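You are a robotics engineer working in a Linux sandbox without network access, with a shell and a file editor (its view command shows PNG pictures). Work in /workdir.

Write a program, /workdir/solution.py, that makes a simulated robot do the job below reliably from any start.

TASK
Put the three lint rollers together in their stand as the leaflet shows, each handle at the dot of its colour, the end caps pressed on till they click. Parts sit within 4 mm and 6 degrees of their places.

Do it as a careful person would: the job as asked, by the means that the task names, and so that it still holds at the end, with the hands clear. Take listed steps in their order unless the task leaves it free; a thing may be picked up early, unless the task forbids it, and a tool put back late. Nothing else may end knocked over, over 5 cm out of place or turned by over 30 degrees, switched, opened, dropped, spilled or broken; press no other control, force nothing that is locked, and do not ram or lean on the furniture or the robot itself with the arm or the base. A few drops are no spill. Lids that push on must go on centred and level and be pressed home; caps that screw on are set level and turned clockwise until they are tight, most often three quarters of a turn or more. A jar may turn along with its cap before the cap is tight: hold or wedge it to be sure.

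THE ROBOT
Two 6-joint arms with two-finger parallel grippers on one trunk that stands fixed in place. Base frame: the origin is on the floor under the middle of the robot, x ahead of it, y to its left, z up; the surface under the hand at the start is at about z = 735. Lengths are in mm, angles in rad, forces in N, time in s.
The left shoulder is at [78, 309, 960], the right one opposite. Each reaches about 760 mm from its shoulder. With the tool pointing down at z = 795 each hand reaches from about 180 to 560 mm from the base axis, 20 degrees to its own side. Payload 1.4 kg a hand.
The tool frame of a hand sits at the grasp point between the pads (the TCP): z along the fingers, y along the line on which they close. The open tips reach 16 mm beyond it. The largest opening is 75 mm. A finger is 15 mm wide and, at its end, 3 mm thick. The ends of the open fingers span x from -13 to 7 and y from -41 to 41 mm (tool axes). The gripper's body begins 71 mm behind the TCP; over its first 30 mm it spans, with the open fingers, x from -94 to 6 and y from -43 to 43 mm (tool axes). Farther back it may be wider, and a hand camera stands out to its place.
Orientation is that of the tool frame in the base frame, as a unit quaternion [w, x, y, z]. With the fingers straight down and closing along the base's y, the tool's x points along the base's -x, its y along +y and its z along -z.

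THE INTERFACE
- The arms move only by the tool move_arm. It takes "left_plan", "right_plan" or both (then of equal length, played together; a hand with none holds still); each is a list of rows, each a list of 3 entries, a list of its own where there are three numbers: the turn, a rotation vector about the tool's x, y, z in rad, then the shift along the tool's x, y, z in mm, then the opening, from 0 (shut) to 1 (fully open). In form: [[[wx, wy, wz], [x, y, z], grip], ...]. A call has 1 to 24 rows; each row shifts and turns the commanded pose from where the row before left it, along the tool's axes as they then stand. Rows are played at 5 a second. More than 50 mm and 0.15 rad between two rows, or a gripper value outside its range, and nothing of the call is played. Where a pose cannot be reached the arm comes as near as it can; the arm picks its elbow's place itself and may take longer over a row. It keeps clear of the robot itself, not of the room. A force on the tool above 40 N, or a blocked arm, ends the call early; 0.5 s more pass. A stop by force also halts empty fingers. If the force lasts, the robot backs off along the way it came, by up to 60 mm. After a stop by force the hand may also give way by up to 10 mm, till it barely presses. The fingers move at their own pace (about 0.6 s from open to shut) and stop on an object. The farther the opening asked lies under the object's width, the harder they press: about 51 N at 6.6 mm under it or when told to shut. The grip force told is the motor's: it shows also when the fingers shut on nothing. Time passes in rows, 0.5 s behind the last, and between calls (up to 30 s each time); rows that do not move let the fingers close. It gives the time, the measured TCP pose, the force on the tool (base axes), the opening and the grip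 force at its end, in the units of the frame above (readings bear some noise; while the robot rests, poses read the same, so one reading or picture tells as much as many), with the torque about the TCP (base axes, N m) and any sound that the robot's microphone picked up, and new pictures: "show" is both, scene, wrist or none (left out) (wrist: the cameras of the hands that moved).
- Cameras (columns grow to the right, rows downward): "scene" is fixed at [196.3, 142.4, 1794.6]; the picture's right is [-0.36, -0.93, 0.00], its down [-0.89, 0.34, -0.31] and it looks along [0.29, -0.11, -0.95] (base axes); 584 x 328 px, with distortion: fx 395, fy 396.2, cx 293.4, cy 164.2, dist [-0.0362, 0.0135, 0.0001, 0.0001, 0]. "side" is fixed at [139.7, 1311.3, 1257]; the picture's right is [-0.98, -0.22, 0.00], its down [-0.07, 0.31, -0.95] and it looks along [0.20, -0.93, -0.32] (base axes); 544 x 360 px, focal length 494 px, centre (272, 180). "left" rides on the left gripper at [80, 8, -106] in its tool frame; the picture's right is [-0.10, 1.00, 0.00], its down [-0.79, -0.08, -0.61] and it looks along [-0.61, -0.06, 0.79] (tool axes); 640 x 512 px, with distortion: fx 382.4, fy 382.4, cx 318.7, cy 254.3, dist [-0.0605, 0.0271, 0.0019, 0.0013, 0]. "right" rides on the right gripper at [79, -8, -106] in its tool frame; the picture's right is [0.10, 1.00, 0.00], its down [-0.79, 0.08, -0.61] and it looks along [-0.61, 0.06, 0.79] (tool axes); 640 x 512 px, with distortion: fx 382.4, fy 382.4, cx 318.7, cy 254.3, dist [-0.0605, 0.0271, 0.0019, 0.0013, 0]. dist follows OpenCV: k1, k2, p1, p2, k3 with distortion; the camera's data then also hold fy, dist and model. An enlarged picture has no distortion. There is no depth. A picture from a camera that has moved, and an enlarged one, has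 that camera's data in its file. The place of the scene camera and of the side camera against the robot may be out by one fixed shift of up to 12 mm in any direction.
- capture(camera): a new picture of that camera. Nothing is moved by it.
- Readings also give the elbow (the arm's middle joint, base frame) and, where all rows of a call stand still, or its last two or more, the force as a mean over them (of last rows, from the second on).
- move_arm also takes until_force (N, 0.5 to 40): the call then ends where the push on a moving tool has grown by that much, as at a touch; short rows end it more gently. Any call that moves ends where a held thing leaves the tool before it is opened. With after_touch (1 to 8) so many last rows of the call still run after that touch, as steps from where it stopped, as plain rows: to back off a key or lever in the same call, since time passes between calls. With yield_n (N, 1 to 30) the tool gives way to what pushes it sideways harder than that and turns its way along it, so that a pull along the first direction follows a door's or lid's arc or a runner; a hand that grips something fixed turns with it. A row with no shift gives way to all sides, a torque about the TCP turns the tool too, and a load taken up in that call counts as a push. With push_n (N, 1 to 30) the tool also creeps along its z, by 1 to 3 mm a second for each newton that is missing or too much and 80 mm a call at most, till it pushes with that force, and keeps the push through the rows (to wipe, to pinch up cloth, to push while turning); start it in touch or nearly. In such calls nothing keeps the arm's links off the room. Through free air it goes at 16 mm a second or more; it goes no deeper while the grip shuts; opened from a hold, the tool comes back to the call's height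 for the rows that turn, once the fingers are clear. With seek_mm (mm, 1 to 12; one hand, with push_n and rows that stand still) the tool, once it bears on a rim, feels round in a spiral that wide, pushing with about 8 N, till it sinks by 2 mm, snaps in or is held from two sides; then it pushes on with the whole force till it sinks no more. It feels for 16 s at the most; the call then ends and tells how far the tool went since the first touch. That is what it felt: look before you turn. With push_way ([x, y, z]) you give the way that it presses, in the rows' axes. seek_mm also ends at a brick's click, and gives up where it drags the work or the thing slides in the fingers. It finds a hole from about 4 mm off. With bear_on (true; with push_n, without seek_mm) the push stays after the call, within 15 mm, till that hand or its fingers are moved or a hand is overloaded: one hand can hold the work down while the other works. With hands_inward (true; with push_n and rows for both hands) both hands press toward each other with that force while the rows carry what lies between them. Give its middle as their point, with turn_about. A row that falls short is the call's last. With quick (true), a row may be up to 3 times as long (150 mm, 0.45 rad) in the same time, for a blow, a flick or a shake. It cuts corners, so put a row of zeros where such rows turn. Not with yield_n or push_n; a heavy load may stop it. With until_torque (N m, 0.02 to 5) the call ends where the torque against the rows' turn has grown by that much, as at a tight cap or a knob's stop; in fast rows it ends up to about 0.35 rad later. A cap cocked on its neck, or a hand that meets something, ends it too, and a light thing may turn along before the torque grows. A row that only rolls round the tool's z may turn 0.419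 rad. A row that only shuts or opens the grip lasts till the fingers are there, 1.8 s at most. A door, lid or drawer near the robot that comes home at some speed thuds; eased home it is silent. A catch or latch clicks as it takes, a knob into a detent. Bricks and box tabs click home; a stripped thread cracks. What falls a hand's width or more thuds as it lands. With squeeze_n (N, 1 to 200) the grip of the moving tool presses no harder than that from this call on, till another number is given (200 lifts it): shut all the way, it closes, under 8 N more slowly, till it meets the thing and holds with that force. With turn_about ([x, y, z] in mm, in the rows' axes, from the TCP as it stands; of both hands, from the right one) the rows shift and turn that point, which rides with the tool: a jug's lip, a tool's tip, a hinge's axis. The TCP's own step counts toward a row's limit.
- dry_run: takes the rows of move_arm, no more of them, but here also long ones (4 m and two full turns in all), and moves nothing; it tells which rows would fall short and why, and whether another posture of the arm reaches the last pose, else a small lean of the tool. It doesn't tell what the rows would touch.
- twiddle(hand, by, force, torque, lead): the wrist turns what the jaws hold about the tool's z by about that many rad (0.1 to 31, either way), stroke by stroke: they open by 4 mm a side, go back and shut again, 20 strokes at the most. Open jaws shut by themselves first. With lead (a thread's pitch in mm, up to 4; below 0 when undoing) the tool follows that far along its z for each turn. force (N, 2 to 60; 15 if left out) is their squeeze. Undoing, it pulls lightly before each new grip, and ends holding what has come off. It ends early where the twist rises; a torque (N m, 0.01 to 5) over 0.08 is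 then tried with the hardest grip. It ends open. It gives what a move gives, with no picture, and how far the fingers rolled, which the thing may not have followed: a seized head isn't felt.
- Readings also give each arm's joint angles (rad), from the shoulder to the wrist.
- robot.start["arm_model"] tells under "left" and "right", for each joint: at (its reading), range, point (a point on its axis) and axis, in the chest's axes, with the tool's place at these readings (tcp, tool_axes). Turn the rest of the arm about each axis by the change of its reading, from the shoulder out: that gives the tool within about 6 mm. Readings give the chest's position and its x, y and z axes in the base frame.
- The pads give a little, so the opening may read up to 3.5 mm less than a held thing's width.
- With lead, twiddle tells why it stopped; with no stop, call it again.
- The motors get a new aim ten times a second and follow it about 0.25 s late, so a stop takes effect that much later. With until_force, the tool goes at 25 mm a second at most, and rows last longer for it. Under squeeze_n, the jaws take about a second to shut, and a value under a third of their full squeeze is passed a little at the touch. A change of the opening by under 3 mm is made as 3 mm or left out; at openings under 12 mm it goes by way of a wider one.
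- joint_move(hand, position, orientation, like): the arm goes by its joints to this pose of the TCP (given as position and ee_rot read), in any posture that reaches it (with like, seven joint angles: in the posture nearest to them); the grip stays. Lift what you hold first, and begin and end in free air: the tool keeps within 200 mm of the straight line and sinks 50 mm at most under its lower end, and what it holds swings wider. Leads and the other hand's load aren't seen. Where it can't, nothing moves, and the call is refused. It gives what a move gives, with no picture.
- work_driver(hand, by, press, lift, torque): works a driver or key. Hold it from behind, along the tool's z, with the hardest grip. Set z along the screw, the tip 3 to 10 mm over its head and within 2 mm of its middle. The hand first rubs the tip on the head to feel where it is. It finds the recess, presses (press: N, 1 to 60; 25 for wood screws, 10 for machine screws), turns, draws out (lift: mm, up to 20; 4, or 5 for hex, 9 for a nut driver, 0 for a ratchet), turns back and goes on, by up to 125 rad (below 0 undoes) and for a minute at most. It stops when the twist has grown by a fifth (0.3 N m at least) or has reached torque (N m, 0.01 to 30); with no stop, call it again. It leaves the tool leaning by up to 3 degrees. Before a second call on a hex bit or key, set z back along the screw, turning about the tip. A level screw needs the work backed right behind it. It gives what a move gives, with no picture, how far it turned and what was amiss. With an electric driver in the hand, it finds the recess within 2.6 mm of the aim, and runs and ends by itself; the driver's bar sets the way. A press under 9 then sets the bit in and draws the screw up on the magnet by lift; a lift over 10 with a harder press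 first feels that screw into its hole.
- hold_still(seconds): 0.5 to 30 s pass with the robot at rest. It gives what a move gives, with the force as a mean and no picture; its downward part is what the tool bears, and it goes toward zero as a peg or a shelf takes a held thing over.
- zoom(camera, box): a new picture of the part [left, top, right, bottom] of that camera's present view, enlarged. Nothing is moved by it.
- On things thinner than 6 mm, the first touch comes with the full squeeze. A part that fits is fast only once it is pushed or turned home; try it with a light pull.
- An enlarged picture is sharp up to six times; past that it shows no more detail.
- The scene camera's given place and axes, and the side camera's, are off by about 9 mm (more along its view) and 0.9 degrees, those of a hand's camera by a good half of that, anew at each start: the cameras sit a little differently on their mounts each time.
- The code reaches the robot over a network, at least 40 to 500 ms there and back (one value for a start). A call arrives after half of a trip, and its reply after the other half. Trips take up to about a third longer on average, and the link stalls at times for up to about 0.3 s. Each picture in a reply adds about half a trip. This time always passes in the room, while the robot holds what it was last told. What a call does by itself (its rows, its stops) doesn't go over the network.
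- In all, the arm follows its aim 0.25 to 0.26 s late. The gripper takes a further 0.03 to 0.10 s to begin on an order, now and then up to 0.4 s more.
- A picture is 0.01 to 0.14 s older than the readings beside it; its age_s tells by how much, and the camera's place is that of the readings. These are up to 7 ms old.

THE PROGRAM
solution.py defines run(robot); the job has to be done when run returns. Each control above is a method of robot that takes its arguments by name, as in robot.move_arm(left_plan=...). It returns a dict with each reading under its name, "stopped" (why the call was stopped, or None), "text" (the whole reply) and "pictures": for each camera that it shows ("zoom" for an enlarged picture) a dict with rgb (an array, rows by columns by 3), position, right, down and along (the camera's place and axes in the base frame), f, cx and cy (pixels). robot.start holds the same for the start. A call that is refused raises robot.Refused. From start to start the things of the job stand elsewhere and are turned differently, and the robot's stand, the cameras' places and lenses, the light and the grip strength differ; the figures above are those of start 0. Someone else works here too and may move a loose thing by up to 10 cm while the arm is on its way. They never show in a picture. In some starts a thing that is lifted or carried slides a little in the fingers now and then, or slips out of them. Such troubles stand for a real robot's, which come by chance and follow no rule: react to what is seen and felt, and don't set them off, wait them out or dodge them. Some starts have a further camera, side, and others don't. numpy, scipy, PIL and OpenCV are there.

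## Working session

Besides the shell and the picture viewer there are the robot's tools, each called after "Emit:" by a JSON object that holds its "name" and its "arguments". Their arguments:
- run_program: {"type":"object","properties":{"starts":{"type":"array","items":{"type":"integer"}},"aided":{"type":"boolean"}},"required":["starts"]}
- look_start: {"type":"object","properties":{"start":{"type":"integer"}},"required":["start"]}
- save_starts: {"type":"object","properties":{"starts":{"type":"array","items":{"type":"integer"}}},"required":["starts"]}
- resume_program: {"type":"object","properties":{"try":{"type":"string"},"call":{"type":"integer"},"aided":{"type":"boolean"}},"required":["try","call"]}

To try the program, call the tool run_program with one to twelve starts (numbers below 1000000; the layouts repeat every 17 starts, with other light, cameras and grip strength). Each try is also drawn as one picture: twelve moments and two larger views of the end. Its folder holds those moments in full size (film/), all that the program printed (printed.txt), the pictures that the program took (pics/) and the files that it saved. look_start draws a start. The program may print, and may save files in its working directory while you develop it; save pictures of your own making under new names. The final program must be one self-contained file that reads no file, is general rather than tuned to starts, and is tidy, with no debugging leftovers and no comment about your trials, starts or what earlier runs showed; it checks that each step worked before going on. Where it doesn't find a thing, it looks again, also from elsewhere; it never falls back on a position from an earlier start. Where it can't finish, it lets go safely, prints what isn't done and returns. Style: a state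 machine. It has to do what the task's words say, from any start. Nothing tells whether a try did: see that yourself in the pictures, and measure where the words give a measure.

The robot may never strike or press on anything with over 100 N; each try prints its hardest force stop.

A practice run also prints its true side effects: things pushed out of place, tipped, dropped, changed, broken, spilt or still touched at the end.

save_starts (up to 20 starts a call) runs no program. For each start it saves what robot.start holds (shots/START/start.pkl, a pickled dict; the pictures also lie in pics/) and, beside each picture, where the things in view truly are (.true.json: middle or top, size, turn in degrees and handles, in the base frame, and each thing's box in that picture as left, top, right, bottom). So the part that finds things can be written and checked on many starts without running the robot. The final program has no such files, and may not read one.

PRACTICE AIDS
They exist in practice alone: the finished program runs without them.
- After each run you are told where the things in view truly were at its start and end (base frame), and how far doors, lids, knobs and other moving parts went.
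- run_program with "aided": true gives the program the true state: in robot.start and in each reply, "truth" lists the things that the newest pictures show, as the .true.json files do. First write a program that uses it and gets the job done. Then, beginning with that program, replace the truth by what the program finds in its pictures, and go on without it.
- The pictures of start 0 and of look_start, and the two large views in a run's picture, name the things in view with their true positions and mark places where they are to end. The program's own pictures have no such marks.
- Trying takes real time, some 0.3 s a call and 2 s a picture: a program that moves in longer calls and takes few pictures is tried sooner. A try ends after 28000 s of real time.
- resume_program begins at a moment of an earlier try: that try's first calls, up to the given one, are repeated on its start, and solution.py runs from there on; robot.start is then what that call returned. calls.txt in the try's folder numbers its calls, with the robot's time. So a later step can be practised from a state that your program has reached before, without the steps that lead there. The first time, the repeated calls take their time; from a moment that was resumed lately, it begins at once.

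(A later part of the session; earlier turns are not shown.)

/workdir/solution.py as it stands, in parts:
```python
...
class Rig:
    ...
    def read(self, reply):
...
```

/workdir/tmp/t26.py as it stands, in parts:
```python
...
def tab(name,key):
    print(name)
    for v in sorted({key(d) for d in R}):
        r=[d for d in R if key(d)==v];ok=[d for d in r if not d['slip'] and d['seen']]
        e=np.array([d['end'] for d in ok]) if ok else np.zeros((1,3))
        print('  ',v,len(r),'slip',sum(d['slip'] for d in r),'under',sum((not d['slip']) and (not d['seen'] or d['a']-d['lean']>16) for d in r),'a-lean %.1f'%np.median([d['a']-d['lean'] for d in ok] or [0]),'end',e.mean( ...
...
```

Emit:
{"name": "run_program", "arguments": {"starts": [1000,1001,1002,1003,1006,1008,1010], "aided": true}}

```text
start 1000: the program ran to its end; ended at 643 s after 463 calls; force stops 0; side effects: none; picture: runs/052_start1000/film.png
truly, at the start (base frame, mm): roller stand middle [393.0, 132.0, 758.0], turned -91.0 degrees; red roller handle middle [372.0, 357.0, 744.0], turned -95.0 degrees; roller spool middle [290.0, 193.0, 774.0], turned 3.0 degrees; sticky refill middle [393.0, -124.0, 772.0], turned 51.0 degrees; yellow roller handle middle [334.0, 421.0, 744.0], turned -89.0 degrees; roller spool middle [207.0, 309.0, 774.0], turned -8.0 degrees; sticky refill middle [288.0, 111.0, 772.0], turned 99.0 degrees; blue roller handle middle [373.0, 283.0, 744.0], turned -90.0 degrees; roller spool middle [227.0, 118.0, 774.0], turned 8.0 degrees; sticky refill middle [521.0, -160.0, 772.0], turned 142.0 degrees; roller end cap middle [329.0, -50.0, 741.0], turned 74.0 degrees; roller end cap middle [186.0, -10.0, 741.0], turned 91.0 degrees; roller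 end cap middle [318.0, -228.0, 741.0], turned 154.0 degrees; conditioner bottle middle [430.0, -290.0, 774.0], turned -96.0 degrees; pot lid middle [350.0, -300.0, 740.0], turned -90.0 degrees; pot lid middle [275.0, -300.0, 740.0], turned -90.0 degrees
truly, at the end (base frame, mm): roller stand middle [393.0, 132.0, 758.0], turned -91.0 degrees; red roller handle middle [412.0, 422.0, 744.0], turned -101.0 degrees; roller spool middle [290.0, 193.0, 774.0], turned 3.0 degrees; sticky refill middle [393.0, -124.0, 772.0], turned 51.0 degrees; yellow roller handle middle [318.0, 417.0, 750.0], turned -94.0 degrees; roller spool middle [207.0, 309.0, 774.0], turned -8.0 degrees; sticky refill middle [288.0, 111.0, 772.0], turned 99.0 degrees; blue roller handle middle [370.0, 284.0, 744.0], turned -98.0 degrees; roller spool middle [227.0, 118.0, 774.0], turned 8.0 degrees; sticky refill middle [521.0, -160.0, 772.0], turned 142.0 degrees; roller end cap middle [329.0, -50.0, 741.0], turned 74.0 degrees; roller end cap middle [186.0, -10.0, 741.0], turned 91.0 degrees; roller end cap middle [318.0, -228.0, 741.0], turned 154.0 degrees; toothbrush handle middle [260.0, -660.0, 770.0], turned -90.0 degrees; night cream pot middle [255.0, -513.0, 750.0], turned -90.0 degrees; lip balm middle [255.0, -730.0, 766.0], turned -90.0 degrees

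start 1001: the program ran to its end; ended at 1563 s after 861 calls; force stops 0; side effects: none; picture: runs/052_start1001/film.png
truly, at the start (base frame, mm): roller stand middle [479.0, 189.0, 758.0], turned -127.0 degrees; red roller handle middle [460.0, 412.0, 744.0], turned -88.0 degrees; roller spool middle [342.0, 289.0, 774.0], turned -4.0 degrees; sticky refill middle [540.0, -95.0, 772.0], turned 49.0 degrees; yellow roller handle middle [428.0, 474.0, 744.0], turned -95.0 degrees; roller spool middle [330.0, 122.0, 774.0], turned 59.0 degrees; sticky refill middle [293.0, -76.0, 772.0], turned 88.0 degrees; blue roller handle middle [491.0, 348.0, 744.0], turned -89.0 degrees; roller spool middle [452.0, -72.0, 774.0], turned 136.0 degrees; sticky refill middle [439.0, -158.0, 772.0], turned -107.0 degrees; roller end cap middle [516.0, 3.0, 741.0], turned 12.0 degrees; roller end cap middle [327.0, 29.0, 741.0], turned -117.0 degrees; roller end cap middle [326.0, -168.0, 741.0], turned -144.0 degrees; pot lid middle [375.0, -250.0, 740.0], turned -90.0 degrees; bottle cap middle [375.0, -320.0, 747.0], turned -90.0 degrees; pot lid middle [450.0, -250.0, 740.0], turned -90.0 degrees
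truly, at the end (base frame, mm): roller stand middle [479.0, 189.0, 758.0], turned -127.0 degrees; red roller handle middle [441.0, 418.0, 744.0], turned -92.0 degrees; roller spool middle [342.0, 289.0, 774.0], turned -4.0 degrees; sticky refill middle [540.0, -95.0, 772.0], turned 49.0 degrees; yellow roller handle middle [327.0, 449.0, 744.0], turned -97.0 degrees; roller spool middle [330.0, 122.0, 774.0], turned 59.0 degrees; sticky refill middle [293.0, -76.0, 772.0], turned 88.0 degrees; blue roller handle middle [482.0, 375.0, 744.0], turned -98.0 degrees; roller spool middle [452.0, -72.0, 774.0], turned 136.0 degrees; sticky refill middle [439.0, -158.0, 772.0], turned -107.0 degrees; roller end cap middle [516.0, 3.0, 741.0], turned 12.0 degrees; roller end cap middle [327.0, 29.0, 741.0], turned -117.0 degrees; roller end cap middle [326.0, -168.0, 741.0], turned -144.0 degrees; lint roller leaflet middle [691.0, 160.0, 868.0], turned -90.0 degrees; toothbrush handle middle [360.0, -610.0, 770.0], turned -90.0 degrees; lip balm middle [355.0, -680.0, 766.0], turned -90.0 degrees

start 1002: the program ran to its end; ended at 1759 s after 1119 calls; force stops 0; side effects: none; picture: runs/052_start1002/film.png
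truly, at the start (base frame, mm): roller stand middle [351.0, 170.0, 758.0], turned 85.0 degrees; red roller handle middle [370.0, 405.0, 744.0], turned -86.0 degrees; roller spool middle [201.0, 351.0, 774.0], turned 69.0 degrees; sticky refill middle [259.0, 272.0, 772.0], turned 11.0 degrees; yellow roller handle middle [360.0, 469.0, 744.0], turned -93.0 degrees; roller spool middle [448.0, 83.0, 774.0], turned -94.0 degrees; sticky refill middle [404.0, -138.0, 772.0], turned 16.0 degrees; blue roller handle middle [349.0, 341.0, 744.0], turned -95.0 degrees; roller spool middle [401.0, -5.0, 774.0], turned 180.0 degrees; sticky refill middle [230.0, 152.0, 772.0], turned 84.0 degrees; roller end cap middle [293.0, -5.0, 741.0], turned 157.0 degrees; roller end cap middle [212.0, 41.0, 741.0], turned -164.0 degrees; roller end cap middle [286.0, -144.0, 741.0], turned -161.0 degrees; pot lid middle [275.0, -250.0, 740.0], turned -90.0 degrees; pot lid middle [350.0, -250.0, 740.0], turned -90.0 degrees; conditioner bottle middle [430.0, -240.0, 774.0], turned -96.0 degrees
truly, at the end (base frame, mm): roller stand middle [329.0, 192.0, 758.0], turned 84.0 degrees; red roller handle middle [358.0, 388.0, 744.0], turned -98.0 degrees; roller spool middle [201.0, 351.0, 774.0], turned 69.0 degrees; sticky refill middle [259.0, 272.0, 772.0], turned 11.0 degrees; yellow roller handle middle [335.0, 469.0, 744.0], turned -96.0 degrees; roller spool middle [448.0, 83.0, 774.0], turned -94.0 degrees; sticky refill middle [404.0, -138.0, 772.0], turned 16.0 degrees; blue roller handle middle [329.0, 333.0, 744.0], turned -99.0 degrees; roller spool middle [401.0, -5.0, 774.0], turned 180.0 degrees; sticky refill middle [230.0, 152.0, 772.0], turned 84.0 degrees;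 roller end cap middle [293.0, -5.0, 741.0], turned 157.0 degrees; roller end cap middle [212.0, 41.0, 741.0], turned -164.0 degrees; roller end cap middle [286.0, -144.0, 741.0], turned -161.0 degrees; lint roller leaflet middle [591.0, 160.0, 868.0], turned -90.0 degrees; toothbrush handle middle [260.0, -610.0, 770.0], turned -90.0 degrees; lip balm middle [255.0, -680.0, 766.0], turned -90.0 degrees

start 1003: the program ran to its end; ended at 1814 s after 1110 calls; force stops 0; side effects: none; picture: runs/052_start1003/film.png
truly, at the start (base frame, mm): roller stand middle [540.0, 132.0, 758.0], turned 100.0 degrees; red roller handle middle [515.0, 408.0, 744.0], turned -90.0 degrees; roller spool middle [437.0, 156.0, 774.0], turned 160.0 degrees; sticky refill middle [397.0, -49.0, 772.0], turned -113.0 degrees; yellow roller handle middle [511.0, 469.0, 744.0], turned -86.0 degrees; roller spool middle [403.0, 247.0, 774.0], turned 26.0 degrees; sticky refill middle [356.0, -175.0, 772.0], turned -139.0 degrees; blue roller handle middle [489.0, 329.0, 744.0], turned -80.0 degrees; roller spool middle [485.0, -71.0, 774.0], turned 125.0 degrees; sticky refill middle [651.0, -181.0, 772.0], turned 52.0 degrees; roller end cap middle [428.0, 74.0, 741.0], turned -88.0 degrees; roller end cap middle [356.0, 47.0, 741.0], turned 1.0 degrees; roller end cap middle [562.0, -148.0, 741.0], turned 170.0 degrees; pot lid middle [425.0, -250.0, 740.0], turned -90.0 degrees; bottle cap middle [425.0, -320.0, 747.0], turned -90.0 degrees; pot lid middle [500.0, -250.0, 740.0], turned -90.0 degrees
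truly, at the end (base frame, mm): roller stand middle [540.0, 132.0, 758.0], turned 100.0 degrees; red roller handle middle [452.0, 367.0, 744.0], turned -92.0 degrees; roller spool middle [437.0, 156.0, 774.0], turned 160.0 degrees; sticky refill middle [397.0, -49.0, 772.0], turned -113.0 degrees; yellow roller handle middle [509.0, 477.0, 744.0], turned -91.0 degrees; roller spool middle [403.0, 247.0, 774.0], turned 26.0 degrees; sticky refill middle [356.0, -175.0, 772.0], turned -139.0 degrees; blue roller handle middle [474.0, 326.0, 744.0], turned -75.0 degrees; roller spool middle [485.0, -71.0, 774.0], turned 125.0 degrees; sticky refill middle [651.0, -181.0, 772.0], turned 52.0 degrees; roller end cap middle [428.0, 74.0, 741.0], turned -88.0 degrees; roller end cap middle [356.0, 47.0, 741.0], turned 1.0 degrees; roller end cap middle [562.0, -148.0, 741.0], turned 170.0 degrees; lint roller leaflet middle [723.0, 168.0, 868.0], turned -92.0 degrees; toothbrush handle middle [410.0, -610.0, 770.0], turned -90.0 degrees; lip balm middle [405.0, -680.0, 766.0], turned -90.0 degrees

start 1006: the program ran to its end; ended at 2090 s after 1317 calls; force stops 0; side effects: none; picture: runs/052_start1006/film.png
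truly, at the start (base frame, mm): roller stand middle [485.0, 210.0, 758.0], turned -90.0 degrees; red roller handle middle [476.0, 458.0, 744.0], turned -91.0 degrees; roller spool middle [399.0, 320.0, 774.0], turned 65.0 degrees; sticky refill middle [395.0, 226.0, 772.0], turned 161.0 degrees; yellow roller handle middle [477.0, 524.0, 744.0], turned -91.0 degrees; roller spool middle [559.0, 260.0, 774.0], turned -91.0 degrees; sticky refill middle [438.0, -96.0, 772.0], turned 146.0 degrees; blue roller handle middle [477.0, 387.0, 744.0], turned -87.0 degrees; roller spool middle [311.0, 189.0, 774.0], turned 163.0 degrees; sticky refill middle [611.0, -146.0, 772.0], turned -160.0 degrees; roller end cap middle [399.0, 143.0, 741.0], turned 32.0 degrees; roller end cap middle [312.0, 72.0, 741.0], turned 119.0 degrees; roller end cap middle [359.0, -53.0, 741.0], turned -33.0 degrees; pot lid middle [375.0, -200.0, 740.0], turned -90.0 degrees; pot lid middle [450.0, -200.0, 740.0], turned -90.0 degrees; bottle cap middle [375.0, -270.0, 747.0], turned -90.0 degrees
truly, at the end (base frame, mm): roller stand middle [485.0, 210.0, 758.0], turned -90.0 degrees; red roller handle middle [460.0, 445.0, 744.0], turned -91.0 degrees; roller spool middle [399.0, 320.0, 774.0], turned 65.0 degrees; sticky refill middle [395.0, 226.0, 772.0], turned 161.0 degrees; yellow roller handle middle [470.0, 532.0, 744.0], turned -98.0 degrees; roller spool middle [559.0, 260.0, 774.0], turned -91.0 degrees; sticky refill middle [438.0, -96.0, 772.0], turned 146.0 degrees; blue roller handle middle [456.0, 376.0, 744.0], turned -109.0 degrees; roller spool middle [311.0, 189.0, 774.0], turned 163.0 degrees; sticky refill middle [611.0, -146.0, 772.0], turned -160.0 degrees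; roller end cap middle [399.0, 143.0, 741.0], turned 32.0 degrees; roller end cap middle [312.0, 72.0, 741.0], turned 119.0 degrees; roller end cap middle [359.0, -53.0, 741.0], turned -33.0 degrees; lint roller leaflet middle [691.0, 210.0, 868.0], turned -90.0 degrees; toothbrush handle middle [360.0, -560.0, 770.0], turned -90.0 degrees; lip balm middle [355.0, -630.0, 766.0], turned -90.0 degrees

start 1008: the program ran to its end; ended at 1361 s after 914 calls; force stops 0; side effects: none; picture: runs/052_start1008/film.png
truly, at the start (base frame, mm): roller stand middle [399.0, 223.0, 758.0], turned -90.0 degrees; red roller handle middle [341.0, 451.0, 744.0], turned -90.0 degrees; roller spool middle [193.0, 484.0, 774.0], turned -105.0 degrees; sticky refill middle [290.0, 278.0, 772.0], turned -137.0 degrees; yellow roller handle middle [322.0, 521.0, 744.0], turned -95.0 degrees; roller spool middle [422.0, -1.0, 774.0], turned -83.0 degrees; sticky refill middle [332.0, 38.0, 772.0], turned 0.0 degrees; blue roller handle middle [319.0, 376.0, 744.0], turned -93.0 degrees; roller spool middle [238.0, 208.0, 774.0], turned -45.0 degrees; sticky refill middle [446.0, -72.0, 772.0], turned -31.0 degrees; roller end cap middle [307.0, 109.0, 741.0], turned -158.0 degrees; roller end cap middle [233.0, 38.0, 741.0], turned -67.0 degrees; roller end cap middle [238.0, -137.0, 741.0], turned -16.0 degrees; pot lid middle [275.0, -200.0, 740.0], turned -90.0 degrees; pot lid middle [350.0, -200.0, 740.0], turned -90.0 degrees; conditioner bottle middle [430.0, -190.0, 774.0], turned -96.0 degrees
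truly, at the end (base frame, mm): roller stand middle [432.0, 171.0, 758.0], turned -89.0 degrees; red roller handle middle [311.0, 444.0, 744.0], turned -101.0 degrees; roller spool middle [193.0, 484.0, 774.0], turned -105.0 degrees; sticky refill middle [290.0, 278.0, 772.0], turned -137.0 degrees; yellow roller handle middle [308.0, 527.0, 744.0], turned -102.0 degrees; roller spool middle [422.0, -1.0, 774.0], turned -83.0 degrees; sticky refill middle [332.0, 38.0, 772.0], turned 0.0 degrees; blue roller handle middle [284.0, 383.0, 744.0], turned -98.0 degrees; roller spool middle [238.0, 208.0, 774.0], turned -45.0 degrees; sticky refill middle [446.0, -72.0, 772.0], turned -31.0 degrees; roller end cap middle [307.0, 109.0, 741.0], turned -158.0 degrees; roller end cap middle [233.0, 38.0, 741.0], turned -67.0 degrees; roller end cap middle [238.0, -137.0, 741.0], turned -16.0 degrees; toothbrush handle middle [260.0, -560.0, 770.0], turned -90.0 degrees; lip balm middle [255.0, -630.0, 766.0], turned -90.0 degrees; night cream pot middle [255.0, -413.0, 750.0], turned -90.0 degrees

start 1010: the program ran to its end; ended at 1283 s after 869 calls; force stops 0; side effects: none; picture: runs/052_start1010/film.png
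truly, at the start (base frame, mm): roller stand middle [557.0, 195.0, 758.0], turned -82.0 degrees; red roller handle middle [480.0, 407.0, 744.0], turned -91.0 degrees; roller spool middle [448.0, 131.0, 774.0], turned 101.0 degrees; sticky refill middle [358.0, 126.0, 772.0], turned 24.0 degrees; yellow roller handle middle [527.0, 472.0, 744.0], turned -97.0 degrees; roller spool middle [382.0, 340.0, 774.0], turned 98.0 degrees; sticky refill middle [733.0, -119.0, 772.0], turned 77.0 degrees; blue roller handle middle [510.0, 346.0, 744.0], turned -89.0 degrees; roller spool middle [357.0, -97.0, 774.0], turned -43.0 degrees; sticky refill middle [440.0, -38.0, 772.0], turned -60.0 degrees; roller end cap middle [468.0, 39.0, 741.0], turned 105.0 degrees; roller end cap middle [383.0, 41.0, 741.0], turned 73.0 degrees; roller end cap middle [351.0, -165.0, 741.0], turned 85.0 degrees; pot lid middle [425.0, -250.0, 740.0], turned -90.0 degrees; bottle cap middle [425.0, -320.0, 747.0], turned -90.0 degrees; pot lid middle [500.0, -250.0, 740.0], turned -90.0 degrees
truly, at the end (base frame, mm): roller stand middle [557.0, 195.0, 758.0], turned -82.0 degrees; red roller handle middle [458.0, 426.0, 744.0], turned -100.0 degrees; roller spool middle [448.0, 131.0, 774.0], turned 101.0 degrees; sticky refill middle [358.0, 126.0, 772.0], turned 24.0 degrees; yellow roller handle middle [525.0, 480.0, 754.0], turned 164.0 degrees; roller spool middle [382.0, 340.0, 774.0], turned 98.0 degrees; sticky refill middle [733.0, -119.0, 772.0], turned 77.0 degrees; blue roller handle middle [502.0, 340.0, 744.0], turned -92.0 degrees; roller spool middle [357.0, -97.0, 774.0], turned -43.0 degrees; sticky refill middle [440.0, -38.0, 772.0], turned -60.0 degrees; roller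 end cap middle [468.0, 39.0, 741.0], turned 105.0 degrees; roller end cap middle [383.0, 41.0, 741.0], turned 73.0 degrees; roller end cap middle [351.0, -165.0, 741.0], turned 85.0 degrees; lint roller leaflet middle [741.0, 160.0, 868.0], turned -90.0 degrees; toothbrush handle middle [410.0, -610.0, 770.0], turned -90.0 degrees; night cream pot middle [405.0, -463.0, 750.0], turned -90.0 degrees
```

```bash
cd /workdir; cp tmp/solution_049.py solution.py; cat > tmp/t28.py <<'EOF'
exec(open('tmp/t26.py').read().split("if __name__")[0])
for d in R: d['slip']=d['F2']<0.5 and d['zt']<750
for k in ('gap','deep','depth','drag','last','run'): tab(k,lambda d:d[k])
tab('F',lambda d:round(d['F']*4)/4)
for d in R:
    if d['slip'] or not d['seen'] or d['a']-d['lean']>16: print(d['run'],d['n'],{k:d[k] for k in('drag','depth','deep','last','lean','pitch','F','F2','gap','o','end0','stop','seen','a','zt')})
EOF
python3 tmp/t28.py 052 | cut -c1-230;  grep -h '!!!! [a-z]' runs/052*/dev.txt | cut -c1-70 | sort | uniq -c; grep -l Traceback runs/052*/dev.txt
```

```text
138 slips 1
gap
   7.6 72 slip 0 under 1 a-lean 3.6 end [-1.6  0.2  3.6] [1.4 0.2 2. ] tries 1.9
   7.75 21 slip 1 under 0 a-lean 3.7 end [-1.7  0.2  3.2] [1.2 0.2 1.3] tries 2.2
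   7.9 24 slip 0 under 0 a-lean 3.9 end [-2.2  0.3  3.3] [1.4 0.2 1.5] tries 3.5
   8.05 10 slip 0 under 0 a-lean 3.9 end [-1.4  0.2  2.8] [0.8 0.1 0.7] tries 5.1
   8.2 9 slip 0 under 0 a-lean 3.7 end [-1.   0.3  3. ] [0.5 0.1 1. ] tries 8.0
   8.35 2 slip 0 under 0 a-lean 3.6 end [-2.4  0.2  1.6] [1.3 0.  0.3] tries 7.5
deep
   0.0 46 slip 1 under 1 a-lean 3.7 end [-1.5  0.2  3.7] [1.4 0.2 2.2] tries 2.2
   6.5 55 slip 0 under 0 a-lean 3.6 end [-1.8  0.2  3.1] [1.3 0.2 1.4] tries 3.5
   7.0 37 slip 0 under 0 a-lean 3.8 end [-1.8  0.2  3.3] [1.2 0.2 1.4] tries 3.0
depth
   5.5 74 slip 0 under 1 a-lean 3.4 end [-0.9  0.2  3.5] [0.9 0.2 2. ] tries 3.1
   7.5 64 slip 1 under 0 a-lean 4.0 end [-2.6  0.2  3.2] [1.1 0.2 1.4] tries 2.7
drag
   0 64 slip 1 under 0 a-lean 3.2 end [-1.7  0.2  3.7] [1.4 0.2 1.3] tries 2.7
   30 13 slip 0 under 0 a-lean 3.9 end [-2.6  0.1  3.8] [0.9 0.1 0.8] tries 3.8
   60 33 slip 0 under 0 a-lean 3.9 end [-1.6  0.2  3.1] [1.  0.1 0.9] tries 3.0
   90 7 slip 0 under 1 a-lean 4.5 end [-1.1  0.1  4.2] [1.9 0.2 5.2] tries 1.7
   120 21 slip 0 under 0 a-lean 3.7 end [-1.3  0.3  2.3] [0.9 0.2 1.3] tries 3.3
last
   -10 129 slip 0 under 1 a-lean 3.7 end [-1.6  0.2  3.3] [1.3 0.2 1.8] tries 2.9
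   -5 2 slip 0 under 0 a-lean 4.4 end [-4.3  0.4  3.6] [0.4 0.  0.2] tries 3.5
   0 6 slip 0 under 0 a-lean 3.8 end [-2.   0.3  3.5] [0.7 0.2 0.9] tries 2.7
   5 1 slip 1 under 0 a-lean 0.0 end [0. 0. 0.] [0. 0. 0.] tries 2.0
run
   052_start1000 10 slip 0 under 0 a-lean 3.8 end [-1.7  0.4  3.4] [1.1 0.1 0.7] tries 3.6
   052_start1001 21 slip 0 under 0 a-lean 3.7 end [-2.   0.1  3.6] [1.2 0.1 0.8] tries 3.0
   052_start1002 21 slip 0 under 0 a-lean 3.4 end [-1.7  0.   3.9] [1.7 0.2 1. ] tries 2.4
   052_start1003 21 slip 0 under 0 a-lean 4.1 end [-2.   0.3  2.9] [1.2 0.2 1.4] tries 3.1
   052_start1006 18 slip 0 under 1 a-lean 4.2 end [-1.7  0.1  3.5] [1.5 0.1 3.4] tries 3.9
   052_start1008 24 slip 0 under 0 a-lean 2.4 end [-1.5  0.3  3.7] [1.3 0.1 1.7] tries 2.8
   052_start1010 23 slip 1 under 0 a-lean 3.7 end [-1.3  0.2  2.6] [0.8 0.1 1. ] tries 2.2
F
   0.75 3 slip 0 under 0 a-lean 4.5 end [-2.1  0.1  4.9] [0.3 0.1 0.5] tries 5.7
   1.0 8 slip 0 under 0 a-lean 3.6 end [-2.4  0.2  3.5] [1.2 0.1 1.8] tries 1.0
   1.25 15 slip 0 under 0 a-lean 3.6 end [-1.8  0.2  3.9] [1.6 0.2 0.9] tries 2.0
   1.5 23 slip 1 under 0 a-lean 3.4 end [-1.9  0.2  2.9] [1.3 0.2 1.1] tries 2.0
   1.75 17 slip 0 under 0 a-lean 3.6 end [-2.4  0.2  3.3] [1.3 0.2 1.2] tries 2.6
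   2.0 41 slip 0 under 0 a-lean 3.6 end [-1.4  0.2  3.1] [1.1 0.1 1.1] tries 3.8
   2.25 31 slip 0 under 1 a-lean 4.0 end [-1.3  0.2  3.5] [1.2 0.2 2.8] tries 3.4
052_start1006 916 {'drag': 90, 'depth': 5.5, 'deep': 0.0, 'last': -10, 'lean': 40, 'pitch': 22, 'F': 2.25, 'F2': 2.62, 'gap': 7.6, 'o': 7.7, 'end0': [-5.2, 0.0, 12.7], 'stop': False, 'seen': True, 'a': 61.2, 'zt': 790.0}
052_start1010 134 {'drag': 0, 'depth': 7.5, 'deep': 0.0, 'last': 5, 'lean': 40, 'pitch': 15, 'F': 1.38, 'F2': 0.08, 'gap': 7.75, 'o': 7.8, 'end0': [-8.2, 0.0, 12.6], 'stop': False, 'seen': False, 'a': 40.3, 'zt': 744.0}
      6 !!!! a handle is not where it was
      9 !!!! no light hold on the rod
      1 !!!! slip
```

```bash
cd /workdir; cat > tmp/t29.py <<'EOF'
import glob,sys,re,numpy as np
for f in sorted(sum((glob.glob(f'runs/{p}*/dev.txt') for p in sys.argv[1:]),[])):
    seq=[]
    for l in open(f):
        if l.startswith('   pinch firm'): w=l.split();seq.append(f'<{w[2]} o{w[3]} {float(w[4]):.0f}>')
        elif l.startswith('   pinch'): w=l.split();F=eval(l[l.index('['):]);seq.append(f'{w[1]}:{float(w[2]):.1f}:{np.mean(F):.1f}')
        elif l.startswith('TRIAL') or 'TROUBLE no light' in l:
            if 'no light' in l or len(seq)>9: print(f.split('/')[1][9:],'FAIL' if 'no light' in l else 'ok',' '.join(seq))
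            seq=[]
EOF
python3 tmp/t29.py 052 | cut -c1-420; for r in 1002 1008; do grep -n "stand0" runs/052_start$r/dev.txt | cut -c1-140 | head -12; done
```

```text
1001 ok 7.60:8.0:0.5 <7.00 o7.40 8> 7.60:8.5:0.1 <7.00 o6.70 45> 7.60:8.3:0.1 <7.00 o7.50 4> 7.60:7.7:3.4 7.75:7.7:3.0 7.90:7.7:2.7 8.05:7.7:2.2
1001 ok 7.60:7.8:0.7 <7.00 o7.70 5> 7.60:7.5:3.7 7.75:7.5:3.5 7.90:7.7:3.2 8.05:7.7:2.4 8.20:7.7:2.4 8.35:9.3:0.1 <7.00 o7.40 5> 7.60:7.4:4.1 7.75:7.5:4.2 7.90:7.5:3.2 8.05:9.0:0.1 <7.00 o6.60 43> 7.60:7.7:1.9
1002 FAIL <7.00 o6.70 42> 7.60:7.6:2.5 7.75:7.6:3.3 7.90:8.8:0.1 <7.00 o7.60 3> 7.60:7.6:3.4 7.75:8.6:0.1 <7.00 o7.60 3> 7.60:7.6:3.3 7.75:8.4:0.1 <7.00 o7.30 4> 7.60:7.3:4.4 7.75:8.4:0.0 <7.00 o7.30 5> 7.60:7.3:4.4 7.75:7.6:3.6 7.90:7.6:3.9
1002 ok <6.50 o7.10 9> 7.60:8.6:0.9 <6.50 o6.90 42> 7.60:8.0:0.1 <6.50 o7.30 7> 7.60:7.6:4.2 7.75:7.6:3.1 7.90:7.6:2.7 8.05:7.6:2.8 8.20:7.6:2.0
1002 FAIL 7.60:7.8:2.5 7.75:7.6:2.6 7.90:7.6:3.1 8.05:8.8:0.1 <7.00 o7.60 4> 7.60:7.3:4.6 7.75:8.4:0.1 <7.00 o7.30 5> 7.60:7.3:4.7 7.75:8.4:0.1 <7.00 o7.60 4> 7.60:7.3:4.3 7.75:8.4:0.0 <7.00 o7.30 6> 7.60:8.4:0.1 <7.00 o7.30 6> 7.60:8.2:0.1
1002 FAIL <7.00 o6.50 42> 7.60:7.6:3.0 7.75:7.8:2.8 7.90:7.8:2.6 8.05:7.8:2.6 8.20:9.0:0.1 <7.00 o7.30 7> 7.60:8.4:0.1 <7.00 o7.30 4> 7.60:7.3:4.7 7.75:7.3:3.7 7.90:8.6:0.0 <7.00 o7.60 3> 7.60:7.6:3.6 7.75:7.6:3.6 7.90:8.6:0.1
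1002 ok 7.60:8.2:1.0 <7.00 o7.30 5> 7.60:7.3:4.5 7.75:7.6:4.0 7.90:8.8:0.1 <7.00 o6.70 42> 7.60:8.2:0.1 <7.00 o7.10 7> 7.60:8.2:0.0 <7.00 o7.10 6> 7.60:7.8:1.2
1003 FAIL <7.00 o7.10 37> 7.60:7.8:0.2 <7.00 o10.80 0> 7.60:7.8:0.6 <7.00 o7.40 5> 7.60:7.4:3.9 7.75:7.4:3.2 7.90:7.4:3.1 8.05:9.0:0.1 <7.00 o7.10 37> 7.60:7.8:3.3 7.75:7.8:2.9 7.90:7.8:2.7 8.05:7.8:2.7 8.20:9.0:0.0 <7.00 o7.40 6> 7.60:8.4:0.0
1003 ok <6.50 o7.10 8> 7.60:8.4:0.1 <6.50 o7.40 4> 7.60:7.4:3.3 7.75:7.8:2.9 7.90:7.8:2.8 8.05:7.8:2.8 8.20:7.8:2.6 8.35:9.3:0.1 <6.50 o7.40 6> 7.60:7.4:3.9 7.75:7.4:3.6 7.90:7.8:2.8 8.05:7.8:2.5 8.20:7.8:2.0
1003 FAIL <6.50 o7.10 9> 7.60:8.4:0.1 <6.50 o7.10 40> 7.60:8.1:0.2 <6.50 o7.10 6> 7.60:8.4:0.0 <6.50 o7.10 41> 7.60:8.1:0.3 <6.50 o7.10 7> 7.60:8.4:0.1 <6.50 o7.10 40> 7.60:8.1:0.2 <6.50 o7.10 6> 7.60:8.4:0.0 <6.50 o7.10 40> 7.60:8.1:0.2 <6.50 o7.40 7> 7.60:8.4:0.1 <6.50 o7.10 40> 7.60:8.1:0.3 <6.50 o7.40 6> 7.60:7.4:3.9 7.75:7.8:3.0
1006 FAIL <6.50 o7.00 46> 7.60:7.9:0.3 <6.50 o7.20 7> 7.60:8.5:0.1 <6.50 o7.00 48> 7.60:7.9:0.2 <6.50 o7.20 8> 7.60:8.5:0.1 <6.50 o7.00 48> 7.60:7.9:0.2 <6.50 o7.20 8> 7.60:8.5:0.0 <6.50 o7.00 48> 7.60:7.9:0.2 <6.50 o7.20 7> 7.60:8.5:0.1 <6.50 o7.40 4> 7.60:7.6:3.5 7.75:7.6:3.4 7.90:7.6:3.0 8.05:7.6:2.8
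1006 FAIL <6.50 o7.00 47> 7.60:7.9:0.2 <6.50 o7.20 7> 7.60:8.5:0.1 <6.50 o7.00 48> 7.60:7.9:0.5 <6.50 o7.20 8> 7.60:8.5:0.1 <6.50 o7.00 49> 7.60:7.9:0.2 <6.50 o7.20 8> 7.60:8.5:0.0 <6.50 o7.00 48> 7.60:7.9:0.6 <6.50 o7.20 8> 7.60:8.5:0.0 <6.50 o7.00 48> 7.60:7.9:0.1 <6.50 o7.20 8> 7.60:8.5:0.0 <6.50 o7.00 48> 7.60:7.9:0.2 <6.50 o7.40 8> 7.60:8.5:0.1
1006 FAIL <6.50 o7.00 9> 7.60:8.3:0.1 <6.50 o7.40 5> 7.60:7.4:4.6 7.75:7.6:4.1 7.90:7.6:3.8 8.05:7.6:3.1 8.20:9.2:0.0 <6.50 o7.40 7> 7.60:7.4:4.7 7.75:8.6:0.1 <6.50 o7.00 46> 7.60:7.9:0.4 <6.50 o7.40 8> 7.60:8.5:0.1 <6.50 o7.00 48> 7.60:7.9:0.2 <6.50 o7.40 8> 7.60:8.5:0.0
1006 ok <6.50 o7.00 46> 7.60:7.9:0.5 <6.50 o7.40 10> 7.60:8.3:0.1 <6.50 o7.60 6> 7.60:7.6:5.1 7.75:7.6:4.5 7.90:8.6:0.0 <6.50 o7.00 46> 7.60:7.9:0.8
1006 ok <6.50 o7.20 8> 7.60:8.3:0.1 <6.50 o7.40 6> 7.60:7.4:4.1 7.75:7.6:4.0 7.90:7.6:3.7 8.05:8.8:0.0 <6.50 o7.20 9> 7.60:8.5:0.0 <6.50 o7.40 6> 7.60:7.4:4.3 7.75:7.6:4.0 7.90:8.6:0.1 <6.50 o7.00 46> 7.60:7.7:0.8
1006 FAIL <6.50 o7.00 46> 7.60:7.9:0.1 <6.50 o7.40 8> 7.60:8.5:0.1 <6.50 o7.00 47> 7.60:7.9:0.1 <6.50 o7.20 7> 7.60:8.5:0.1 <6.50 o7.00 48> 7.60:7.9:0.2 <6.50 o7.20 7> 7.60:8.5:0.1 <6.50 o7.00 48> 7.60:7.9:0.2 <6.50 o7.20 7> 7.60:8.5:0.1 <6.50 o7.40 4> 7.60:7.6:3.8 7.75:7.6:3.5 7.90:7.6:2.9 8.05:7.6:2.8
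1006 ok <7.00 o11.00 0> 7.60:7.9:0.4 <7.00 o11.00 0> 7.60:7.9:0.2 <7.00 o7.20 7> 7.60:8.5:0.1 <7.00 o7.60 4> 7.60:7.6:3.1 7.75:7.6:2.9 7.90:7.7:2.5 8.05:7.7:2.3 8.20:7.7:2.6 8.35:7.7:1.7
1008 ok <7.00 o7.30 6> 7.60:7.3:4.8 7.75:7.5:3.5 7.90:7.6:3.1 8.05:7.6:2.5 8.20:7.6:2.3 8.35:9.3:0.1 <7.00 o7.30 4> 7.60:7.5:3.6 7.75:7.5:3.4 7.90:7.6:2.8 8.05:7.6:2.6 8.20:7.6:2.1
1008 ok <6.50 o7.00 9> 7.60:8.2:0.1 <6.50 o7.30 5> 7.60:7.3:4.2 7.75:7.5:3.6 7.90:7.6:2.8 8.05:7.6:2.7 8.20:7.6:2.6 8.35:9.3:0.1 <6.50 o11.50 0> 7.60:7.8:1.7
1010 ok <6.50 o7.10 9> 7.60:8.2:0.1 <6.50 o7.30 5> 7.60:7.4:4.2 7.75:7.4:3.5 7.90:7.6:3.3 8.05:7.6:2.9 8.20:7.6:2.5 8.35:9.4:0.1 <6.50 o7.40 4> 7.60:7.4:3.6 7.75:7.4:3.4 7.90:7.6:2.8 8.05:7.6:2.4 8.20:7.7:2.1
2:   find stand0 True [329. 169. 758.] [0.99 0.62 0.61 0.28 0.28]
18:     v23 stand0 True [258 1.00 u1.00 s0] [-2.5  4.4 -2.6  1.1  0.4 -0.9]
29:     v27 stand0 True [255 0.99 u0.92 s1] [-0.4  1.2  0.6 -0.1  0.1  0. ]
134:     v0 stand0 True [255 0.99 u0.94 s1] [0.1 0.  0.2 0.  0.1 0. ]
350:     v0 stand0 None [24 0.09 u0.08 s0] [253 0.98 u0.92 s39] [19.8 23.7 -0.1  0.1  0.  -0.4]
408:     v0 stand0 None [19 0.07 u0.07 s0] [256 0.99 u0.96 s38] [19.8 23.7 -0.1  0.1 -0.1 -0.4]
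2:   find stand0 True [409. 225. 758.] [0.98 0.57 0.56 0.34 0.32]
18:     v26 stand0 True [254 0.98 u0.89 s0] [ 7.2  6.8  2.9  1.2 -0.1 -1.5]
29:     v30 stand0 True [255 0.99 u0.91 s2] [ 0.3 -2.8  0.3 -0.  -0.1  0.1]
```

View /workdir/runs/052_start1008/film.png

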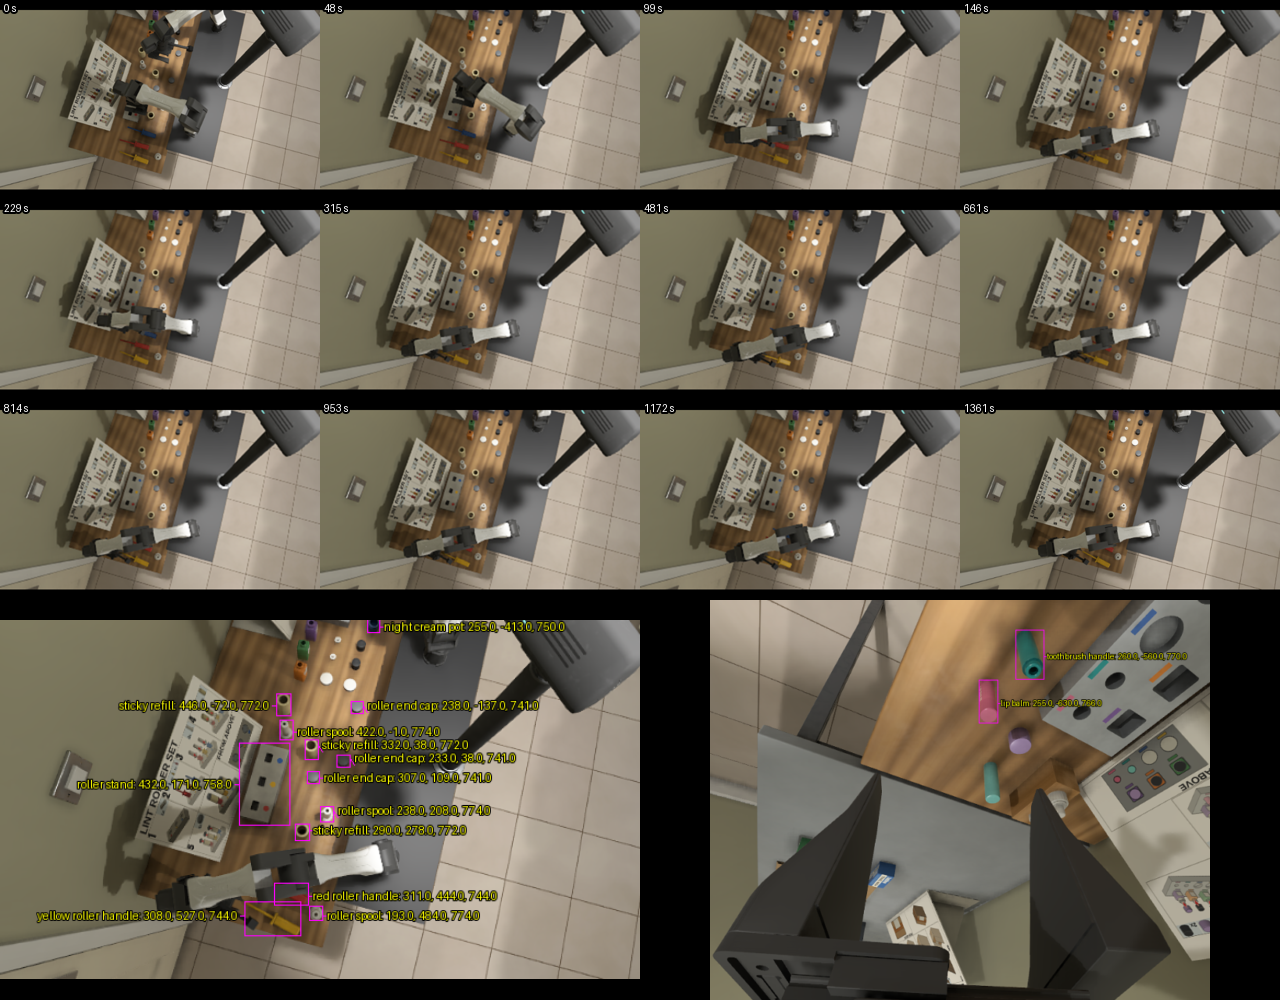

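```bash
cd /workdir; grep -n "TRIAL\|FETCH" runs/052_start1006/dev.txt | head -2 | cut -c1-200; sed -n 38,62p runs/052_start1006/calls.txt | tr '\n' ';'; grep -n "squeeze_n" dev/x*.py | cut -c1-170 | head -12
cat > solution.py <<'EOF'
import numpy as np
def run(robot):
    out=open('dev.txt','w');last=[robot.start['time']]
    def go(o,rows=3,**k):
        r=robot.move_arm(left_plan=[[[0,0,0],[0,0,0],o/75]]*rows,**k);s=f"{o}:{r['left_opening']}/{r['left_grip_force']}({r['time']-last[0]:.1f}s)";last[0]=r['time'];return s
    def hold(n=3):
        R=[robot.hold_still(seconds=.5) for _ in range(n)];last[0]=R[-1]['time'];return ' '.join(f"{r['left_opening']}/{r['left_grip_force']}" for r in R)
    def say(*a): print(*a,file=out,flush=True)
    say('A open 14, gap')
    for g in (7.6,7.6,7.0,7.6,7.6,7.6,7.75,7.9,8.05,8.2,7.6,7.6): say(go(14,squeeze_n=200),go(g,5),hold())
    say('B shut, gap')
    for g in (7.6,7.6,7.9,7.9,8.2,8.2,8.5): say(go(0,5),go(g,5),hold())
    say('C open 24, gap')
    for g in (7.6,7.6,7.6,7.4,7.6): say(go(24),go(g,5),hold())
    say('D squeeze')
    for n,g in ((1,0),(1,0),(2,0),(2,0),(3,0),(1,6.5),(2,6.5),(1,7),(2,7)): say(n,go(14,squeeze_n=200),go(g,8,squeeze_n=n),hold())
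    say('E shut with 10, then lower')
    for n in (1,2,3): say(n,go(14,squeeze_n=200),go(0,5,squeeze_n=10),go(0,5,squeeze_n=n),hold())
    say('F direct steps')
    say(go(14,squeeze_n=200))
    for g in (7.6,7.4,7.2,7.0,7.3,7.6,7.9,8.2,7.6): say(go(g,5),hold())
EOF
```

```text
38:#29 t47.4 FETCH handle0 l [377. 204. 954.] p19 o 75.10 g 0.00 F [ 0.3 -0.1  1.3] 
53:TRIAL {"drag": 60, "depth": 7.5, "deep": 6.5, "step": 12, "last": -10, "lean": 40, "pitch": 21, "F": 2.27, "gap": 7.75, "o": 7.7, "tries": 2, "end0": [-9.0, -0.0, 13.1], "n": 59, "seen": true, "F2"
38 59.5 s move_arm;39 62.4 s move_arm;40 62.6 s capture;41 64.4 s move_arm;42 66.3 s move_arm;43 67.8 s move_arm;44 69.8 s move_arm;45 71.1 s hold_still;46 72.4 s hold_still;47 73.7 s hold_still;48 75.2 s move_arm;49 77.1 s move_arm;50 78.5 s move_arm;51 80.2 s move_arm;52 81.5 s hold_still;53 82.7 s hold_still;54 83.9 s hold_still;55 85.3 s move_arm;56 87.2 s move_arm;57 88.4 s hold_still;58 89.7 s hold_still;59 90.9 s hold_still;60 95.9 s move_arm;61 96.1 s capture;62 97.6 s hold_still;dev/x11.py:12:            if sq: r.set_opening(a,0,rows=8,squeeze_n=sq);out.append(f'sq {a.squeeze}')
dev/x11.py:16:            r.set_opening(a,0,rows=5,squeeze_n=200);job.find_in_hand(r.capture(a),range(-20,31,10));out.append(inhand(job,'|3'))
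dev/x14.py:29:        rig.set_opening(arm, 14, squeeze_n=200)
dev/x15.py:31:            rig.set_opening(arm, 14, squeeze_n=200)
dev/x15.py:34:        rig.set_opening(arm, 14, squeeze_n=200)
dev/x3.py:19:        r.set_opening(a,0,6,squeeze_n=sq);state(r,a,'shut')
dev/x9.py:5:        r.set_opening(a,14,squeeze_n=200);r.set_opening(a,a.light_gap,rows=5)
```

Emit:
{"name": "resume_program", "arguments": {"try": "052_start1006", "call": 40, "aided": true}}

```text
start 1006: the program ran to its end; ended at 409 s after 220 calls; force stops 0; side effects: roller handle2 is still touched; picture: runs/053_start1006/film.png
truly, at the start (base frame, mm): roller stand middle [485.0, 210.0, 758.0], turned -90.0 degrees; red roller handle middle [476.0, 458.0, 744.0], turned -91.0 degrees; roller spool middle [399.0, 320.0, 774.0], turned 65.0 degrees; sticky refill middle [395.0, 226.0, 772.0], turned 161.0 degrees; yellow roller handle middle [477.0, 524.0, 744.0], turned -91.0 degrees; roller spool middle [559.0, 260.0, 774.0], turned -91.0 degrees; sticky refill middle [438.0, -96.0, 772.0], turned 146.0 degrees; blue roller handle middle [477.0, 387.0, 744.0], turned -87.0 degrees; roller spool middle [311.0, 189.0, 774.0], turned 163.0 degrees; sticky refill middle [611.0, -146.0, 772.0], turned -160.0 degrees; roller end cap middle [399.0, 143.0, 741.0], turned 32.0 degrees; roller end cap middle [312.0, 72.0, 741.0], turned 119.0 degrees; roller end cap middle [359.0, -53.0, 741.0], turned -33.0 degrees; pot lid middle [375.0, -200.0, 740.0], turned -90.0 degrees; pot lid middle [450.0, -200.0, 740.0], turned -90.0 degrees; bottle cap middle [375.0, -270.0, 747.0], turned -90.0 degrees
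truly, at the end (base frame, mm): roller stand middle [485.0, 210.0, 758.0], turned -90.0 degrees; red roller handle middle [476.0, 458.0, 744.0], turned -91.0 degrees; roller spool middle [399.0, 320.0, 774.0], turned 65.0 degrees; sticky refill middle [395.0, 226.0, 772.0], turned 161.0 degrees; yellow roller handle middle [477.0, 524.0, 744.0], turned -91.0 degrees; roller spool middle [559.0, 260.0, 774.0], turned -91.0 degrees; sticky refill middle [438.0, -96.0, 772.0], turned 146.0 degrees; blue roller handle middle [476.0, 388.0, 744.0], turned -87.0 degrees; roller spool middle [311.0, 189.0, 774.0], turned 163.0 degrees; sticky refill middle [611.0, -146.0, 772.0], turned -160.0 degrees; roller end cap middle [399.0, 143.0, 741.0], turned 32.0 degrees; roller end cap middle [312.0, 72.0, 741.0], turned 119.0 degrees; roller end cap middle [359.0, -53.0, 741.0], turned -33.0 degrees; lint roller leaflet middle [691.0, 210.0, 868.0], turned -90.0 degrees; toothbrush handle middle [360.0, -560.0, 770.0], turned -90.0 degrees; lip balm middle [355.0, -630.0, 766.0], turned -90.0 degrees
```

```bash
cd /workdir; cp solution.py dev/x16.py; cp tmp/solution_049.py solution.py; cat runs/053_start1006/dev.txt
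```

```text
A open 14, gap
14:14.4/0.1(1.7s) 7.6:7.6/4.1(1.7s) 7.6/4.9 7.6/4.5 7.6/4.4
14:13.7/1.0(1.3s) 7.6:7.7/2.9(1.8s) 7.7/3.2 7.7/2.8 7.7/2.8
14:13.7/0.2(1.6s) 7.0:7.4/8.1(2.6s) 7.4/8.1 7.4/8.3 7.4/8.8
14:14.6/0.1(1.5s) 7.6:7.6/4.1(1.7s) 7.6/3.6 7.6/4.2 7.6/3.7
14:13.7/0.4(1.6s) 7.6:7.7/2.2(1.9s) 7.7/2.7 7.7/2.0 7.7/2.6
14:13.7/0.1(1.5s) 7.6:7.7/1.4(1.9s) 7.7/1.1 7.7/2.2 7.7/1.6
14:13.9/0.1(1.5s) 7.75:7.7/0.9(1.9s) 7.7/1.5 7.7/1.7 7.7/2.0
14:13.9/0.2(1.5s) 7.9:7.7/1.5(1.9s) 7.7/1.4 7.7/1.5 7.7/1.6
14:13.9/0.3(1.5s) 8.05:7.7/0.5(2.0s) 7.7/0.5 7.7/0.6 7.7/0.4
14:13.9/0.1(1.4s) 8.2:7.7/0.8(1.7s) 7.7/0.8 7.7/0.7 7.7/0.6
14:13.9/0.3(1.6s) 7.6:7.9/0.7(6.5s) 7.9/0.6 7.9/1.2 7.9/1.3
14:13.9/0.1(1.3s) 7.6:7.9/0.8(6.5s) 7.9/0.5 7.9/0.4 7.9/0.6
B shut, gap
0:7.0/59.7(1.9s) 7.6:7.9/0.0(1.7s) 7.9/0.0 7.9/0.1 7.9/0.4
0:7.0/59.8(2.0s) 7.6:7.9/0.8(6.5s) 7.9/0.3 7.9/0.0 7.9/0.4
0:7.0/59.6(1.9s) 7.9:7.9/0.1(2.3s) 7.9/0.6 7.9/0.5 7.9/0.3
0:7.0/59.8(2.0s) 7.9:7.9/0.1(1.7s) 7.9/0.5 7.9/0.5 7.9/0.3
0:7.0/59.1(1.8s) 8.2:7.9/0.1(1.8s) 7.9/1.0 7.9/0.8 7.9/0.1
0:7.0/60.0(1.9s) 8.2:7.9/0.4(1.8s) 7.9/0.7 7.9/0.5 7.9/1.1
0:7.0/60.1(1.9s) 8.5:7.9/0.9(1.7s) 7.9/1.0 7.9/0.9 7.9/0.9
C open 24, gap
24:23.8/0.1(1.5s) 7.6:7.7/2.2(2.0s) 7.7/1.2 7.7/1.3 7.7/1.9
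24:23.6/0.1(1.5s) 7.6:7.6/2.7(1.9s) 7.6/2.4 7.6/2.7 7.6/2.9
24:23.6/0.1(1.5s) 7.6:7.6/3.8(1.9s) 7.6/3.6 7.6/3.7 7.6/3.7
24:23.4/0.0(1.5s) 7.4:7.6/4.4(1.9s) 7.6/4.3 7.6/4.5 7.6/4.4
24:23.2/0.1(1.6s) 7.6:7.6/5.2(1.9s) 7.6/5.1 7.6/4.4 7.6/5.0
D squeeze
1 14:14.4/0.1(1.3s) 0:7.6/5.0(2.6s) 7.6/5.0 7.6/4.8 7.6/4.7
1 14:14.4/0.1(1.3s) 0:7.4/4.8(2.7s) 7.6/4.6 7.6/4.9 7.6/5.1
2 14:14.4/0.1(1.6s) 0:7.6/4.8(2.8s) 7.6/5.0 7.6/4.7 7.6/4.7
2 14:14.4/0.1(1.6s) 0:7.4/5.1(2.5s) 7.4/5.3 7.4/5.0 7.4/5.6
3 14:14.4/0.1(1.3s) 0:7.6/3.9(2.7s) 7.6/2.8 7.6/3.3 7.6/3.3
1 14:13.5/0.1(1.5s) 6.5:7.0/60.4(2.5s) 7.0/59.9 7.0/60.1 7.0/60.2
2 14:13.9/0.1(1.5s) 6.5:7.0/60.4(2.5s) 7.0/60.2 7.0/59.8 7.0/59.5
1 14:13.9/0.1(1.5s) 7:7.2/8.6(2.6s) 7.2/9.4 7.2/9.4 7.2/8.9
2 14:14.0/0.1(1.6s) 7:7.4/7.5(2.7s) 7.4/7.2 7.4/7.5 7.4/7.5
E shut with 10, then lower
1 14:14.2/0.1(1.3s) 0:7.0/48.7(2.1s) 0:7.0/49.1(1.7s) 7.0/48.8 7.0/48.4 7.0/48.6
2 14:13.9/0.1(1.3s) 0:7.2/8.5(2.1s) 0:7.4/6.5(1.7s) 7.4/7.3 7.4/6.0 7.4/6.5
3 14:14.2/0.1(1.6s) 0:7.0/48.6(2.1s) 0:7.0/49.0(1.7s) 7.0/48.4 7.0/48.7 7.0/48.6
F direct steps
14:13.9/0.0(1.5s)
7.6:7.9/0.5(6.6s) 7.9/0.4 7.9/0.3 7.9/0.4
7.4:7.9/0.2(1.7s) 7.9/0.1 7.9/0.2 7.9/0.9
7.2:7.0/42.9(2.4s) 11.3/1.5 7.9/0.1 7.9/0.2
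7.0:7.9/0.2(2.3s) 7.4/42.2 7.0/42.6 11.9/0.0
7.3:7.0/44.2(2.2s) 10.6/4.9 7.9/0.1 7.0/42.6
7.6:7.9/0.0(1.8s) 7.9/0.2 7.9/0.0 7.9/0.0
7.9:7.9/0.1(1.8s) 7.9/0.1 7.9/0.2 7.9/0.1
8.2:7.9/0.2(1.7s) 7.9/0.0 7.9/0.0 7.9/0.1
7.6:7.9/0.0(6.5s) 7.9/0.1 7.9/0.2 7.9/0.0
```

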